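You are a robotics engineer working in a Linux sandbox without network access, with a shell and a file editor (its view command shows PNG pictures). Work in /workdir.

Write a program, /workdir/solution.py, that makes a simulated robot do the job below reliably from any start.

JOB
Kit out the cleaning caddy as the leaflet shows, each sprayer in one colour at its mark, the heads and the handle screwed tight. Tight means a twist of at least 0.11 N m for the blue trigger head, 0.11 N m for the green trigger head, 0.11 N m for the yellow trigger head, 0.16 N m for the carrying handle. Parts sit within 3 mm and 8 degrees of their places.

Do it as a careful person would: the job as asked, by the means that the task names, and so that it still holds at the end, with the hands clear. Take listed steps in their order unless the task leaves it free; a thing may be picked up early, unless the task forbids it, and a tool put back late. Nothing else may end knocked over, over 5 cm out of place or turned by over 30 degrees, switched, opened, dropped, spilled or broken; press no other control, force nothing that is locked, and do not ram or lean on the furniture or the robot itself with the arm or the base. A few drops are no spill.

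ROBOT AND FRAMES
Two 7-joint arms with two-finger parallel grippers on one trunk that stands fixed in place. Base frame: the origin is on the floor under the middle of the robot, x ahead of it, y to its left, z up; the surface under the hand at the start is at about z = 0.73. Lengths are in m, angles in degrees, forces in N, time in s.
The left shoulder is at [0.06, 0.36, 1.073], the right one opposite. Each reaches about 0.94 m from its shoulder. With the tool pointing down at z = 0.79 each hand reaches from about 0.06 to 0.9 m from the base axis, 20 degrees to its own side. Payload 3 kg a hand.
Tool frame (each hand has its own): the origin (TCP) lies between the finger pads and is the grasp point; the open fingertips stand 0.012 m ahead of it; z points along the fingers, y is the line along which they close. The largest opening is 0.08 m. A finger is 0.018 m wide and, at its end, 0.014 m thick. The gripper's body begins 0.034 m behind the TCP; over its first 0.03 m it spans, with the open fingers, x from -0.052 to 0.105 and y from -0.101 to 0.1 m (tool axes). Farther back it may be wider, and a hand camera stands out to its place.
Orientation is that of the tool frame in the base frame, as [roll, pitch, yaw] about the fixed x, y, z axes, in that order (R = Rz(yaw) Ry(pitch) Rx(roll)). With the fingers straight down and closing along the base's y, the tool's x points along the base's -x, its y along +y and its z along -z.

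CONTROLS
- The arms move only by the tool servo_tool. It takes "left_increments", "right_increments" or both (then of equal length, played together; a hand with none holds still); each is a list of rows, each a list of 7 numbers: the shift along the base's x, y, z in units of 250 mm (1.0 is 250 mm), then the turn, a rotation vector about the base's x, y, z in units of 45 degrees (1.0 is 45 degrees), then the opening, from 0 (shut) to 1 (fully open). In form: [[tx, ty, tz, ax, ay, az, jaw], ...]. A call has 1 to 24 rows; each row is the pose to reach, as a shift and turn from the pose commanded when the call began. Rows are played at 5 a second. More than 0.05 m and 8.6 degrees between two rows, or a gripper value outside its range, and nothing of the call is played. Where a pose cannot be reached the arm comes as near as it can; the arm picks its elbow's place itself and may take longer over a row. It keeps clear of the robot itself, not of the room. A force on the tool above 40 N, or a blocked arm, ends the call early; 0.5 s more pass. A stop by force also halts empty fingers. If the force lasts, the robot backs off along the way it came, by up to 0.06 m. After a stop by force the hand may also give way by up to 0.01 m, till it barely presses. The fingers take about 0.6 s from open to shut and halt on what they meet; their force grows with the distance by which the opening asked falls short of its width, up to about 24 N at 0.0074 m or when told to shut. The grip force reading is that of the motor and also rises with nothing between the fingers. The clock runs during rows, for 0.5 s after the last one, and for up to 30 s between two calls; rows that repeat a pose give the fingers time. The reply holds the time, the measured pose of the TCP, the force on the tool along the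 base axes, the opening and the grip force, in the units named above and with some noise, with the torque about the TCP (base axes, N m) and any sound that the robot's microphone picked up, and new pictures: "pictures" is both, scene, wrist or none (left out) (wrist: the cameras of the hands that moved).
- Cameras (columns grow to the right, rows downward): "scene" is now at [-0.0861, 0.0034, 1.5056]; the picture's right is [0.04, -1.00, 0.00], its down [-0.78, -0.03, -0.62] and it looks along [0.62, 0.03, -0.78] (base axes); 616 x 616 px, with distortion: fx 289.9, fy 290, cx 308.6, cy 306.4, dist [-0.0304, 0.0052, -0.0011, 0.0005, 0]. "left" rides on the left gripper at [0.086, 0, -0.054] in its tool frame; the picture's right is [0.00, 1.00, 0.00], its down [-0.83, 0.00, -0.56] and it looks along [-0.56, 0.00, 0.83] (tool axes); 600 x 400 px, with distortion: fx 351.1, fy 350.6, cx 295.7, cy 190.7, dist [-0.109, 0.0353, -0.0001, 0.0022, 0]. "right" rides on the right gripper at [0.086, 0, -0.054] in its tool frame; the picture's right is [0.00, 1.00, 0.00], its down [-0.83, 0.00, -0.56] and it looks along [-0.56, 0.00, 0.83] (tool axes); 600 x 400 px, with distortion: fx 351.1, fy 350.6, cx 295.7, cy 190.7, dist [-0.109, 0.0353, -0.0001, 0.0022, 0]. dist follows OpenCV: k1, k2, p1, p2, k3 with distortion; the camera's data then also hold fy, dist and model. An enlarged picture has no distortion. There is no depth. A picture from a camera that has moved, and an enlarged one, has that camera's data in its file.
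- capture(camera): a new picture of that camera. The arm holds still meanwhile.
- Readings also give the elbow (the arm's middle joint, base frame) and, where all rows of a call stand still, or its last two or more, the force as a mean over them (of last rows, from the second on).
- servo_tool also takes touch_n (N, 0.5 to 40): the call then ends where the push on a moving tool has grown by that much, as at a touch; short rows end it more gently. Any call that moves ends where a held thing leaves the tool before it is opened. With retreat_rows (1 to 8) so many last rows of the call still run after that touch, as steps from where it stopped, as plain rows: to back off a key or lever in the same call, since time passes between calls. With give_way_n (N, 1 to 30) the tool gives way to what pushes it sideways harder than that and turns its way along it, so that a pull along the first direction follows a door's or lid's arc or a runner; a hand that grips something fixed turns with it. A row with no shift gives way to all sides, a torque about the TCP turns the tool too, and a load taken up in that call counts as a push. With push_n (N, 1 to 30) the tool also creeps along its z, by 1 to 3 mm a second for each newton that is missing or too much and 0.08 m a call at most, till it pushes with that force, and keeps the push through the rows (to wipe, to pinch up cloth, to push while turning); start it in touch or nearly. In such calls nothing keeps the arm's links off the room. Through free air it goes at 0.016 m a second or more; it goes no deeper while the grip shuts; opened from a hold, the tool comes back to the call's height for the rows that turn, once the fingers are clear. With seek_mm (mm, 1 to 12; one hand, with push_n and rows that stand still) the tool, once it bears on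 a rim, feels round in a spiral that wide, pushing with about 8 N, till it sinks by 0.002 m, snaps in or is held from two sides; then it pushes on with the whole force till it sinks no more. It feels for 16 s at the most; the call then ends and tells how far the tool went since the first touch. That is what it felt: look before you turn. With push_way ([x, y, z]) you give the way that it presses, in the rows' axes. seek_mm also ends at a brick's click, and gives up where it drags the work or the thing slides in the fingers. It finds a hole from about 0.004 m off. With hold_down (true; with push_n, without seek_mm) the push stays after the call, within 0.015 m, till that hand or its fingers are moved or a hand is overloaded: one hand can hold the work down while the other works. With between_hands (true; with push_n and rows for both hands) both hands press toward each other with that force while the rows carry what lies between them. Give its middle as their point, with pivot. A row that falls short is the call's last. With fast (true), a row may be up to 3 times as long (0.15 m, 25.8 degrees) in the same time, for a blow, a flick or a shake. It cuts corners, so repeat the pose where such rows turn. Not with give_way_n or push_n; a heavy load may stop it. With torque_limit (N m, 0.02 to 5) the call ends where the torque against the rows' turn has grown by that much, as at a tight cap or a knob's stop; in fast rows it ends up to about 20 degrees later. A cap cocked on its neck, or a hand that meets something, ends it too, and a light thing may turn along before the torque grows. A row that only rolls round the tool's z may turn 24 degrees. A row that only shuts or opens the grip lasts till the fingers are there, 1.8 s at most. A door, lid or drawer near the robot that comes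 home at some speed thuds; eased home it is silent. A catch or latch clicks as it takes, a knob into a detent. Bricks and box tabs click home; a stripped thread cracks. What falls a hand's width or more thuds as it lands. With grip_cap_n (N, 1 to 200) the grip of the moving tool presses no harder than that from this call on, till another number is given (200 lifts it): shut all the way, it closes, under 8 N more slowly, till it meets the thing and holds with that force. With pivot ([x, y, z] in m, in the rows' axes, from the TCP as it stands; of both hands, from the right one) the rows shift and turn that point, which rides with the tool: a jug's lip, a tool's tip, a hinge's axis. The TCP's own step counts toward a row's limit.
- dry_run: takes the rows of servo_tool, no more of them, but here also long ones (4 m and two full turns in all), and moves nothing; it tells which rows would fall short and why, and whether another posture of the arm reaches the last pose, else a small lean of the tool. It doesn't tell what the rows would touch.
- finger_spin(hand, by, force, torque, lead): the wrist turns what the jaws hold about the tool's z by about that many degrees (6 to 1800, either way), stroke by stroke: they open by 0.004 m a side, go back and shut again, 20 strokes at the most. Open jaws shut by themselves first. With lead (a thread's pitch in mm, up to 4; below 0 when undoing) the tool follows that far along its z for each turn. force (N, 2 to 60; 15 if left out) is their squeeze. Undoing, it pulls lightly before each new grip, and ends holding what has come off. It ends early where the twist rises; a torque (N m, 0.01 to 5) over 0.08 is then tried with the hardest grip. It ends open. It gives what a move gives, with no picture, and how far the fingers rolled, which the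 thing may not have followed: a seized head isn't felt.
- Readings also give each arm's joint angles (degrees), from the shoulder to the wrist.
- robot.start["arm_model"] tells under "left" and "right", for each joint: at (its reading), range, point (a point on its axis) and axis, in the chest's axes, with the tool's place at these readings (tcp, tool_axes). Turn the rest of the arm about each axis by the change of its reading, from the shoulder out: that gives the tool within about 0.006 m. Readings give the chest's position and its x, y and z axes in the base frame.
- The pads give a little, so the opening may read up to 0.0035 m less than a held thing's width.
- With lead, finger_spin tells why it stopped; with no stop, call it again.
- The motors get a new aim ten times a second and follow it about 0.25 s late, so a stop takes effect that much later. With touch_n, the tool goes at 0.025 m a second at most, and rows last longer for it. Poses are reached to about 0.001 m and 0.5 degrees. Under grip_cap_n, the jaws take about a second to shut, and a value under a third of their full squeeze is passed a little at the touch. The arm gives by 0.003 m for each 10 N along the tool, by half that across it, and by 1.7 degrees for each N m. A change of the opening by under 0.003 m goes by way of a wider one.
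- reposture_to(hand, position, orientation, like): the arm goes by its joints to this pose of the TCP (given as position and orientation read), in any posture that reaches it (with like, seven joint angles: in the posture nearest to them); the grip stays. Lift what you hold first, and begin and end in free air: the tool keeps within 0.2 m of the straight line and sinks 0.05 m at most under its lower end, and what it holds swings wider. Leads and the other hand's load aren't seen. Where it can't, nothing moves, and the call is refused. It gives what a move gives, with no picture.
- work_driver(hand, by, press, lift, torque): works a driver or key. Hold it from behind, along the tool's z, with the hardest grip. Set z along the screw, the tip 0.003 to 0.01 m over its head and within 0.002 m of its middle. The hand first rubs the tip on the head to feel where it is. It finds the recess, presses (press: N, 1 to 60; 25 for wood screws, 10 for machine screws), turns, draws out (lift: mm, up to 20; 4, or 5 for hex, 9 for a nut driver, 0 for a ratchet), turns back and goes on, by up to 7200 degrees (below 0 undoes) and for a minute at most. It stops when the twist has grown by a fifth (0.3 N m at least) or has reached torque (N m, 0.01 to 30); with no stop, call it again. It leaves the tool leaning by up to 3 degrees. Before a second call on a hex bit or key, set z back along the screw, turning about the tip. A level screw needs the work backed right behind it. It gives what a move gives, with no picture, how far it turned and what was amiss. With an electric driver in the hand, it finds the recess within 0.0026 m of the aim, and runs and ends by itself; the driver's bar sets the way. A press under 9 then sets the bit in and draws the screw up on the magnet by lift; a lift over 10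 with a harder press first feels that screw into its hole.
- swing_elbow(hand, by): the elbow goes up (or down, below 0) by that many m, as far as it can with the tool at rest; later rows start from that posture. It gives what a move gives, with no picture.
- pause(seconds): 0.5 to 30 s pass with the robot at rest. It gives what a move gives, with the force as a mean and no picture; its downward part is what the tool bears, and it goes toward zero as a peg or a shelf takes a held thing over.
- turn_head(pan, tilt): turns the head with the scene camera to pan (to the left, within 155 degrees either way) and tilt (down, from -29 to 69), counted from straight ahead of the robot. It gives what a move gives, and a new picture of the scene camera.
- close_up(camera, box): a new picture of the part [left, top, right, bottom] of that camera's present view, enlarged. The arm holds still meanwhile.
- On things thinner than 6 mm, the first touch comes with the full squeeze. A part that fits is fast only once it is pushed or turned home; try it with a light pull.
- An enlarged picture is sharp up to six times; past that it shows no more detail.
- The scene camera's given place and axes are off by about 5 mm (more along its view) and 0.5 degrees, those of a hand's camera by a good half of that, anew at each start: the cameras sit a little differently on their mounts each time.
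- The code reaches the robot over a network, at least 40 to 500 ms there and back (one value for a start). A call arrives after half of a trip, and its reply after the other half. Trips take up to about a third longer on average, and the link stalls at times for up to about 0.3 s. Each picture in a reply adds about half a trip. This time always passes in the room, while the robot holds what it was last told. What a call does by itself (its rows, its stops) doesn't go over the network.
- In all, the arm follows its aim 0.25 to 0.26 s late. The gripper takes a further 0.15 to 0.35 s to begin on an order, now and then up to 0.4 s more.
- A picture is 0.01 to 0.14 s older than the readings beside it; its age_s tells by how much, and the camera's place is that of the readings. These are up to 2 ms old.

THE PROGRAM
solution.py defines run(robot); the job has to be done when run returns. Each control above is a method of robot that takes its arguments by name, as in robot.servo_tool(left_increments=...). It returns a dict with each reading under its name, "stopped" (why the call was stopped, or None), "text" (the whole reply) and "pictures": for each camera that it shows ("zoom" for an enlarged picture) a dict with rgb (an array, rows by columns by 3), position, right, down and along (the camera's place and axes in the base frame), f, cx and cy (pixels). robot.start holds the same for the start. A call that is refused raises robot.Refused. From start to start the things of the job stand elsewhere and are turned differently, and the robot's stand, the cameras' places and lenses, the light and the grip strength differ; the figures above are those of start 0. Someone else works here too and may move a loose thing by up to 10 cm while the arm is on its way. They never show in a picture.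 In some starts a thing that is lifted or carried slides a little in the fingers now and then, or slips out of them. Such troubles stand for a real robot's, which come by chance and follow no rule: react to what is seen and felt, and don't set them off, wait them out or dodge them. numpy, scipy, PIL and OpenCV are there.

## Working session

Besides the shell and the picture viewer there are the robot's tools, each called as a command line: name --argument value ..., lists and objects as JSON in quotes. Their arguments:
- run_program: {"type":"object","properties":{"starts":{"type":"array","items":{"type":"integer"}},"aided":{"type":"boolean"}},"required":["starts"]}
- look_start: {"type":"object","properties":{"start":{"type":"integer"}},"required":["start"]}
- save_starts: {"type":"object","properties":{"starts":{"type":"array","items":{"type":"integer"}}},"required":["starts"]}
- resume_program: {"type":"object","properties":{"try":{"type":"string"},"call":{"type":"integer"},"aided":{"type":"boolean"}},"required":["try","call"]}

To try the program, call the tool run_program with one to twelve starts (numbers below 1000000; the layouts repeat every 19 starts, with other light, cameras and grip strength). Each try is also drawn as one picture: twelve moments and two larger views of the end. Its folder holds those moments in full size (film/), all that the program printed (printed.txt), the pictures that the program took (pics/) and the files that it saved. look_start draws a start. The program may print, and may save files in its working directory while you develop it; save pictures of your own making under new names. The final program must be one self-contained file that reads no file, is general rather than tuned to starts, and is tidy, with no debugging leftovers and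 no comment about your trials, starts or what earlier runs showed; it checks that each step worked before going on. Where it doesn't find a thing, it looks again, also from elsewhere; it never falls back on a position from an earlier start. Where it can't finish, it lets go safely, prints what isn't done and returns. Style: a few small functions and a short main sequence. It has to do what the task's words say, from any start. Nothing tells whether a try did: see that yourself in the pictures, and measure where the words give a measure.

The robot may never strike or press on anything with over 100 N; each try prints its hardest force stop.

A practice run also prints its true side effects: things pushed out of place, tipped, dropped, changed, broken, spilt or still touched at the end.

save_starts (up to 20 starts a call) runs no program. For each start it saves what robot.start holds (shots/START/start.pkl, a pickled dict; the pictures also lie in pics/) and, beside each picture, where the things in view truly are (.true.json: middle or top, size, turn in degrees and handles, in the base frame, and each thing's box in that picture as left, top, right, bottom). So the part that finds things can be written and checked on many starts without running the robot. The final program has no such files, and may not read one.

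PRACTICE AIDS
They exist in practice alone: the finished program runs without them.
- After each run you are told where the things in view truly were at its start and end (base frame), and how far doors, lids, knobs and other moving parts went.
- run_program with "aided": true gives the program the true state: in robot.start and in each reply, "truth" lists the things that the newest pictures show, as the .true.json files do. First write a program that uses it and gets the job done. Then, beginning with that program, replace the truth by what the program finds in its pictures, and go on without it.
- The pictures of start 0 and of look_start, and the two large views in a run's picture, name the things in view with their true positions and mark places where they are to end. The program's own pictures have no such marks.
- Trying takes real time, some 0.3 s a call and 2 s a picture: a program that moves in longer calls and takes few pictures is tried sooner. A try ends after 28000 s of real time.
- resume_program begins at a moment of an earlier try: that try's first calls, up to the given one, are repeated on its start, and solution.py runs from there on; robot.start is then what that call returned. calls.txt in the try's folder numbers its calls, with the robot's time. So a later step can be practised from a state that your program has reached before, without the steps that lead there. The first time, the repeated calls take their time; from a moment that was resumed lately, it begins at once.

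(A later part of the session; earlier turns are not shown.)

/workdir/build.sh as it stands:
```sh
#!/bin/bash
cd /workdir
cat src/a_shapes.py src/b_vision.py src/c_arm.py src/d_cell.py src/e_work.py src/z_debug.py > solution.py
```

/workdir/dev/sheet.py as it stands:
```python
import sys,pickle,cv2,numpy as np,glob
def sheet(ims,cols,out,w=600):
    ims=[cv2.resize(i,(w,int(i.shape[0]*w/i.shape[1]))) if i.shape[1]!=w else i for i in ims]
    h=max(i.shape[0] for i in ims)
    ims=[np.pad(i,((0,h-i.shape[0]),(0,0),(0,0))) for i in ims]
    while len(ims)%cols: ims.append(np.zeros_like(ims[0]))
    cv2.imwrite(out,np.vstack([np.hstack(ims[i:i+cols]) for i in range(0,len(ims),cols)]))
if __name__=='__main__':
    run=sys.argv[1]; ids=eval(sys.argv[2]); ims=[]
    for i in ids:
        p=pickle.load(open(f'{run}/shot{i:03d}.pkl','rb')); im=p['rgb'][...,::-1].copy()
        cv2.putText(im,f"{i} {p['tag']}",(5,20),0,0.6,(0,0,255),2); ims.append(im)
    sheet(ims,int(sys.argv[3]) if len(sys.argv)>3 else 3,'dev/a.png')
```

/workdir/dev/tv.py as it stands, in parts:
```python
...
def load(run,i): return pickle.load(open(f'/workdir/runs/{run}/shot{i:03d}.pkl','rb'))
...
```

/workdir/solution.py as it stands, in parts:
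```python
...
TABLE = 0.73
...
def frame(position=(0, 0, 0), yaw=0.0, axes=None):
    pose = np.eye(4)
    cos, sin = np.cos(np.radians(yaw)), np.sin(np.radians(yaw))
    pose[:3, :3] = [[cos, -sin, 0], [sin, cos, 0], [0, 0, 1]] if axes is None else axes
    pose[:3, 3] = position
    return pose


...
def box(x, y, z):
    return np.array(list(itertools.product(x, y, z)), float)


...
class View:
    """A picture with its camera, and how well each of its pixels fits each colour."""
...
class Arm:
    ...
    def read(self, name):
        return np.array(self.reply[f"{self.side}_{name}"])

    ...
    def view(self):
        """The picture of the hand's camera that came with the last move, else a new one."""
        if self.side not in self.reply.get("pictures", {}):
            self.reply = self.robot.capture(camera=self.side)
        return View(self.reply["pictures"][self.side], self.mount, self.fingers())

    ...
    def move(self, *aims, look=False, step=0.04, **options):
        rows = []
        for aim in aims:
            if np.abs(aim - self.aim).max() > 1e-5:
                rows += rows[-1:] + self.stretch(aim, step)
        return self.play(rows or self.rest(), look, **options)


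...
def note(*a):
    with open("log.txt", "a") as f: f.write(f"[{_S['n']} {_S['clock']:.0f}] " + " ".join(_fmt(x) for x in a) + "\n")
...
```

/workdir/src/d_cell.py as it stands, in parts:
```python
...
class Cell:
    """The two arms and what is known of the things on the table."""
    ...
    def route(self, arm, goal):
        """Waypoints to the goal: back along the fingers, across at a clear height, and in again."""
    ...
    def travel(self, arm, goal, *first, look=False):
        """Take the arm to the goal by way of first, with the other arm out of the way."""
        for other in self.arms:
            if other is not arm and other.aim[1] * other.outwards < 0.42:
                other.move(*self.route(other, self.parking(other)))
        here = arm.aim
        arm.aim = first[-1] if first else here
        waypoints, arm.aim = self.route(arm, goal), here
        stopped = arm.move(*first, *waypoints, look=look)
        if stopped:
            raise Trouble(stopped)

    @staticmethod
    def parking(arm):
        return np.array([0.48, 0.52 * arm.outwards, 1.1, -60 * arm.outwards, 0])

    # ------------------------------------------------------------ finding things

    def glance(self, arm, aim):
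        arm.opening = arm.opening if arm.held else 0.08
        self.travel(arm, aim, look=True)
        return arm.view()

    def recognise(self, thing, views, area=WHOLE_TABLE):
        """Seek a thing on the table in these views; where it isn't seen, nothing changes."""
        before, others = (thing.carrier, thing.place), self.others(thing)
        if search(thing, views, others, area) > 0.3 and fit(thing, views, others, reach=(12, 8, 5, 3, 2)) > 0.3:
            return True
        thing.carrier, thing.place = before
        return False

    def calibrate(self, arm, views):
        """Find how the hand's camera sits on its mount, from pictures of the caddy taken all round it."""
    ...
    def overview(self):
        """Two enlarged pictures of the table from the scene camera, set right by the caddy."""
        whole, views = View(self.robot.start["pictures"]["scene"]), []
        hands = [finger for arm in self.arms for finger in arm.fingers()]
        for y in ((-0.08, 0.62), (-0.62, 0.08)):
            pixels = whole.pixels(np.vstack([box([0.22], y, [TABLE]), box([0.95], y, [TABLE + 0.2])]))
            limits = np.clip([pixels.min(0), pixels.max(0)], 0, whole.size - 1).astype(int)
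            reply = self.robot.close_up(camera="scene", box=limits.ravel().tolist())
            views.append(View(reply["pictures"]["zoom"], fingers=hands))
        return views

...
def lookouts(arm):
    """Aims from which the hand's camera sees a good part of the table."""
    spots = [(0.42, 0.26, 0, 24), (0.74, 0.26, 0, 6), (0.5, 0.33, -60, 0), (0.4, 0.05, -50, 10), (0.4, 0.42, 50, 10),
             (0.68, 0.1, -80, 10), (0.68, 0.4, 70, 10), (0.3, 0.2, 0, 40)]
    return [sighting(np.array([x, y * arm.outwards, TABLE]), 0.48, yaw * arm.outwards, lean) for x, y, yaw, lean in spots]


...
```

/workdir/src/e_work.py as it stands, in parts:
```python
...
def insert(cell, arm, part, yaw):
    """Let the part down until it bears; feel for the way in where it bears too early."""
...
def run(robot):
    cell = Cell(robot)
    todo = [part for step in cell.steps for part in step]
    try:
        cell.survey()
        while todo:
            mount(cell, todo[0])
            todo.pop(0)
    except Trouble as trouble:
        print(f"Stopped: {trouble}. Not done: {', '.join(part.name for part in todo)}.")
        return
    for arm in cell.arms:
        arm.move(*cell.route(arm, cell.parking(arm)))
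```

View /workdir/dev/a.png

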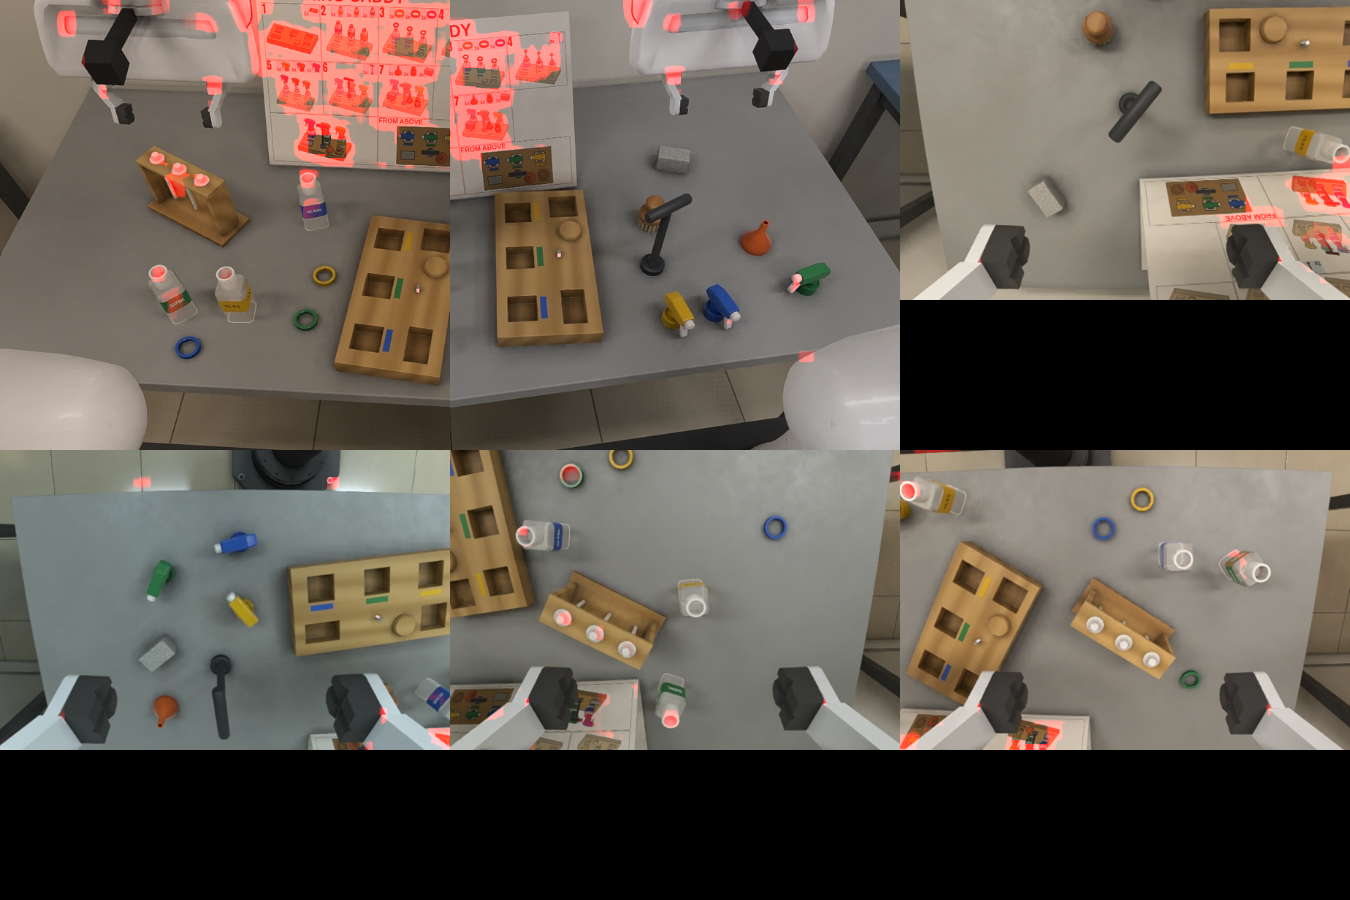

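```bash
cd /workdir && python - <<'E'
s=open('src/d_cell.py').read()
s=s.replace('''            if other is not arm and other.aim[1] * other.outwards < 0.42:
                other.move(*self.route(other, self.parking(other)))
''','''            if other is not arm:
                self.park(other)
''')
s=s.replace('''    @staticmethod
    def parking(arm):
        return np.array([0.48, 0.52 * arm.outwards, 1.1, -60 * arm.outwards, 0])
''','''    def park(self, arm):
        """Put the arm out to its side, clear of the other one and of the scene camera's view."""
        aim = np.array([0.48, 0.52 * arm.outwards, 1.1, -60 * arm.outwards, 0])
        if np.linalg.norm((arm.aim - aim)[:3]) > 0.02:
            arm.move(*self.route(arm, aim))
''')
s=s.replace('''        whole, views = View(self.robot.start["pictures"]["scene"]), []
''','''        whole, views = View(self.robot.start["pictures"]["scene"]), []
        for arm in self.arms:
            self.park(arm)
''')
s=s.replace('''box([0.95], y, [TABLE + 0.2])''','''box([1.05], y, [TABLE + 0.28])''')
s=s.replace("((-0.08, 0.62), (-0.62, 0.08))","((-0.12, 0.62), (-0.62, 0.12))")
open('src/d_cell.py','w').write(s)
s=open('src/e_work.py').read()
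s=s.replace("        arm.move(*cell.route(arm, cell.parking(arm)))","        cell.park(arm)")
open('src/e_work.py','w').write(s)
E
cat > dev/mode_collect.py <<'E'
def _run(robot):
    cell = Cell(robot)
    seen = {arm: [cell.glance(arm, aim) for aim in lookouts(arm)[:3]] for arm in cell.arms}
    scene = cell.overview()
    views = scene + [view for arm in cell.arms for view in seen[arm]]
    cell.recognise(cell.caddy, views)
    cell.leaflet.pose = frame((0.9, 0, TABLE))
    for arm in cell.arms[::-1]:
        try: cell.calibrate(arm, seen[arm])
        except Trouble as t: note("TROUBLE", t)
E
./build.sh; cat dev/mode_collect.py >> solution.py; python -c "import solution"; ls runs/011_start0/pics | head -3; du -sh runs; df -h /workdir | tail -1
```

```text
000_left.json
000_left.png
000_right.json
293M	runs
/dev/vda        252G  1.8G   80G   3% /
```

run_program --starts '[0,6]' --aided true

```text
start 0: the program ran to its end; ended at 55 s after 18 calls; force stops 0; side effects: none; picture: runs/012_start0/film.png
truly, at the start (base frame, m): cleaning caddy middle [0.585, -0.007, 0.751], turned -90.0 degrees; blue-banded bottle middle [0.698, 0.273, 0.782], turned -62.0 degrees; blue neck ring middle [0.463, 0.136, 0.734], turned 170.0 degrees; dip tube middle [0.558, 0.411, 0.797], turned -87.0 degrees; green-banded bottle middle [0.445, 0.044, 0.782], turned -3.0 degrees; green neck ring middle [0.433, 0.343, 0.734], turned 123.0 degrees; dip tube middle [0.561, 0.361, 0.797], turned -87.0 degrees; yellow-banded bottle middle [0.534, 0.205, 0.782], turned -99.0 degrees; yellow neck ring middle [0.375, 0.011, 0.734], turned 55.0 degrees; dip tube middle [0.563, 0.311, 0.797], turned -87.0 degrees; pumice block middle [0.596, -0.364, 0.748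], turned 96.0 degrees; round scrubbing brush middle [0.727, -0.06, 0.76], turned 53.0 degrees; small orange funnel middle [0.44, -0.086, 0.759], turned -18.0 degrees; blue trigger head middle [0.441, -0.269, 0.756], turned -82.0 degrees; green trigger head middle [0.524, -0.42, 0.756], turned -71.0 degrees; yellow trigger head middle [0.527, -0.291, 0.756], turned -58.0 degrees
truly, at the end (base frame, m): cleaning caddy middle [0.585, -0.007, 0.751], turned -90.0 degrees; blue-banded bottle middle [0.698, 0.273, 0.782], turned -62.0 degrees; blue neck ring middle [0.463, 0.136, 0.734], turned 170.0 degrees; dip tube middle [0.558, 0.411, 0.797], turned -87.0 degrees; green-banded bottle middle [0.445, 0.044, 0.782], turned -3.0 degrees; green neck ring middle [0.433, 0.343, 0.734], turned 123.0 degrees; dip tube middle [0.561, 0.361, 0.797], turned -87.0 degrees; yellow-banded bottle middle [0.534, 0.205, 0.782], turned -99.0 degrees; yellow neck ring middle [0.375, 0.011, 0.734], turned 55.0 degrees; dip tube middle [0.563, 0.311, 0.797], turned -87.0 degrees; pumice block middle [0.596, -0.364, 0.748], turned 96.0 degrees; round scrubbing brush middle [0.727, -0.06, 0.76], turned 53.0 degrees; small orange funnel middle [0.44, -0.086, 0.759], turned -18.0 degrees; blue trigger head middle [0.441, -0.269, 0.756], turned -82.0 degrees; green trigger head middle [0.524, -0.42, 0.756], turned -71.0 degrees; yellow trigger head middle [0.527, -0.291, 0.756], turned -58.0 degrees

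start 6: the program ran to its end; ended at 52 s after 18 calls; force stops 0; side effects: none; picture: runs/012_start6/film.png
truly, at the start (base frame, m): cleaning caddy middle [0.478, -0.104, 0.751], turned -5.0 degrees; blue-banded bottle middle [0.668, 0.304, 0.782], turned -145.0 degrees; blue neck ring middle [0.52, 0.375, 0.734], turned 118.0 degrees; dip tube middle [0.574, 0.254, 0.797], turned -103.0 degrees; green-banded bottle middle [0.34, 0.106, 0.782], turned -166.0 degrees; green neck ring middle [0.341, 0.185, 0.734], turned -131.0 degrees; dip tube middle [0.563, 0.206, 0.797], turned -103.0 degrees; yellow-banded bottle middle [0.462, 0.081, 0.782], turned 96.0 degrees; yellow neck ring middle [0.315, 0.315, 0.734], turned 101.0 degrees; dip tube middle [0.552, 0.157, 0.797], turned -103.0 degrees; pumice block middle [0.684, -0.388, 0.748], turned 70.0 degrees; round scrubbing brush middle [0.547, -0.308, 0.76], turned 141.0 degrees; small orange funnel middle [0.473, -0.477, 0.759], turned 133.0 degrees; blue trigger head middle [0.34, -0.362, 0.756], turned 14.0 degrees; green trigger head middle [0.372, -0.517, 0.756], turned -76.0 degrees; yellow trigger head middle [0.336, -0.291, 0.756], turned 10.0 degrees
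truly, at the end (base frame, m): cleaning caddy middle [0.478, -0.104, 0.751], turned -5.0 degrees; blue-banded bottle middle [0.668, 0.304, 0.782], turned -145.0 degrees; blue neck ring middle [0.52, 0.375, 0.734], turned 118.0 degrees; dip tube middle [0.574, 0.254, 0.797], turned -103.0 degrees; green-banded bottle middle [0.34, 0.106, 0.782], turned -166.0 degrees; green neck ring middle [0.341, 0.185, 0.734], turned -131.0 degrees; dip tube middle [0.563, 0.206, 0.797], turned -103.0 degrees; yellow-banded bottle middle [0.462, 0.081, 0.782], turned 96.0 degrees; yellow neck ring middle [0.315, 0.315, 0.734], turned 101.0 degrees; dip tube middle [0.552, 0.157, 0.797], turned -103.0 degrees; pumice block middle [0.684, -0.388, 0.748], turned 70.0 degrees; round scrubbing brush middle [0.547, -0.308, 0.76], turned 141.0 degrees; small orange funnel middle [0.473, -0.477, 0.759], turned 133.0 degrees; blue trigger head middle [0.34, -0.362, 0.756], turned 14.0 degrees; green trigger head middle [0.372, -0.517, 0.756], turned -76.0 degrees; yellow trigger head middle [0.336, -0.291, 0.756], turned 10.0 degrees
```

```bash
cd /workdir && cut -c1-260 runs/012_start6/log.txt; ls runs/012_start6 | tr '\n' ' '; cat > dev/tv2.py <<'E'
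import sys; sys.path.insert(0,'/workdir/dev')
from tv import *
import sheet,os
def call(run,n):
    r=pickle.load(open(f'/workdir/runs/{run}/call{n:04d}.pkl','rb'))
    for p in r.get('pictures',{}).values():
        if p['rgb'].ndim<3: p['rgb']=cv2.imdecode(p['rgb'],1)
        p['call']=n
    return r
def calls(run): return sorted(int(f[-8:-4]) for f in glob.glob(f'/workdir/runs/{run}/call0*.pkl')+glob.glob(f'/workdir/runs/{run}/call1*.pkl'))
def pics(run,ns=None):
    out=[]
    for n in (ns or calls(run)[1:]):
        r=call(run,n)
        for c,p in r['pictures'].items(): out.append((n,c,p,r))
    return out
if __name__=='__main__':
    P=pics(sys.argv[1],eval(sys.argv[2]) if len(sys.argv)>2 else None); ims=[]
    for n,c,p,r in P:
        im=p['rgb'][...,::-1].copy(); cv2.putText(im,f'{n} {c}',(5,25),0,0.8,(0,0,255),2); ims.append(im)
    sheet.sheet(ims,int(sys.argv[3]) if len(sys.argv)>3 else 4,'/workdir/dev/a.png',int(sys.argv[4]) if len(sys.argv)>4 else 400)
E
python dev/tv2.py 012_start6 None 4 380
```

```text
[1 3] R 8  p [0.4789,-0.5197,1.0984] o [179.9,0.1,-119.7] F [0.5,-0.4,-0.1] Tz -0.03 w 80.1 q (-2 -19 -16 134 -5 64 -76)  
[2 4] L 5  p [0.3929,0.2608,1.1175] o [179.9,-23.9,179.9] F [0.0,-0.1,0.8] Tz 0.01 w 80.1 q (13 -21 0 132 5 93 12)  
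[3 7] L 7  p [0.594,0.261,1.0924] o [-179.9,-6.2,179.8] F [1.4,0.9,-0.9] Tz 0.01 w 80.1 q (11 1 -1 111 1 72 9)  
[4 10] L 10  p [0.4087,0.4877,1.0758] o [-179.8,0.0,120.0] F [0.4,0.1,-0.2] Tz 0.03 w 80.1 q (4 -34 -22 148 -13 64 -68)  
[5 12] L 3  p [0.4811,0.5204,1.0985] o [-179.7,0.0,120.1] F [-0.9,0.1,-0.1] Tz 0.01 w 80.1 q (7 -19 -25 133 -9 65 -73)  
[6 15] R 10  p [0.3918,-0.2622,1.121] o [-180.0,-24.0,-179.8] F [-0.8,-0.5,1.0] Tz 0.02 w 80.1 q (0 -22 12 131 8 94 8)  
[7 17] R 7  p [0.5948,-0.2583,1.0909] o [-179.9,-6.1,179.7] F [0.3,0.4,-1.1] Tz 0.04 w 80.1 q (-1 2 12 111 0 72 10)  
[8 20] R 10  p [0.4065,-0.4893,1.0746] o [180.0,0.0,-120.0] F [-0.4,0.5,-0.2] Tz -0.02 w 80.1 q (-7 -32 -12 149 -7 63 -74)  
[9 22] R 3  p [0.4803,-0.522,1.1013] o [179.8,0.0,-120.1] F [-0.2,0.6,0.6] Tz -0.02 w 80.1 q (-5 -18 -14 133 -4 64 -77)  
[11 22]   search caddy 8 3.30
[11 22]   fit caddy 8 q 0.48 d [ 0.5 -0.9  0. ] ERR [-0.   0.6  0. ] yaw -0.1 tilt 0.0/0 
[12 29] R 11  p [0.5165,-0.1822,0.9613] o [-179.8,-0.1,-63.3] F [0.0,0.0,0.0] Tz -0.01 w 80.1 q (17 0 3 137 0 43 -95)  
[13 32] R 13  p [0.4728,-0.1066,0.963] o [-179.8,-20.1,-148.5] F [-0.6,0.2,0.0] Tz 0.00 w 80.1 q (23 8 8 122 -1 69 1)  
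[14 36] R 13  p [0.4264,-0.0318,0.9636] o [-180.0,0.2,126.6] F [-0.4,-0.2,0.1] Tz 0.01 w 80.1 q (28 0 13 136 0 44 95)  
[14 36]   fit caddy 6 q 0.96 d [-0.5 -1.   0. ] ERR [-0.5 -0.4  0. ] yaw -0.3 tilt 0.0/0 [-0.27 -0.97 -5.27 -0.1  -0.4   0.07 -0.08]
[15 40] R 16  p [0.4785,-0.5183,1.0998] o [180.0,0.3,-119.9] F [0.2,0.3,0.2] Tz -0.01 w 80.1 q (20 -23 -37 133 -15 66 -68)  
[16 44] L 16  p [0.5352,-0.0387,0.9615] o [179.8,0.0,47.0] F [0.2,0.5,-1.6] Tz 0.00 w 80.1 q (40 19 0 109 0 50 -93)  
[17 48] L 13  p [0.4724,-0.0997,0.9621] o [-180.0,-20.2,132.0] F [-0.1,0.3,-0.4] Tz 0.02 w 80.1 q (54 30 -7 88 3 80 -2)  
[18 52] L 13  p [0.407,-0.1566,0.9629] o [180.0,-0.1,-142.9] F [-0.1,-0.3,0.1] Tz 0.01 w 80.1 q (72 20 -17 109 7 52 88)  
[18 52]   fit caddy 6 q 0.93 d [-0.2 -0.6  0. ] ERR [-0.7 -1.   0. ] yaw -0.3 tilt 0.0/0 [ 2.55 -0.79 -3.26  0.06 -0.01  0.18 -0.11]
[18 52] cpu 4.05
call0000.pkl call0001.pkl call0002.pkl call0003.pkl call0004.pkl call0005.pkl call0006.pkl call0007.pkl call0008.pkl call0009.pkl call0010.pkl call0011.pkl call0012.pkl call0013.pkl call0014.pkl call0015.pkl call0016.pkl call0017.pkl call0018.pkl calls.txt film film.png fits.pkl log.txt pics printed.txt solution.py 
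```

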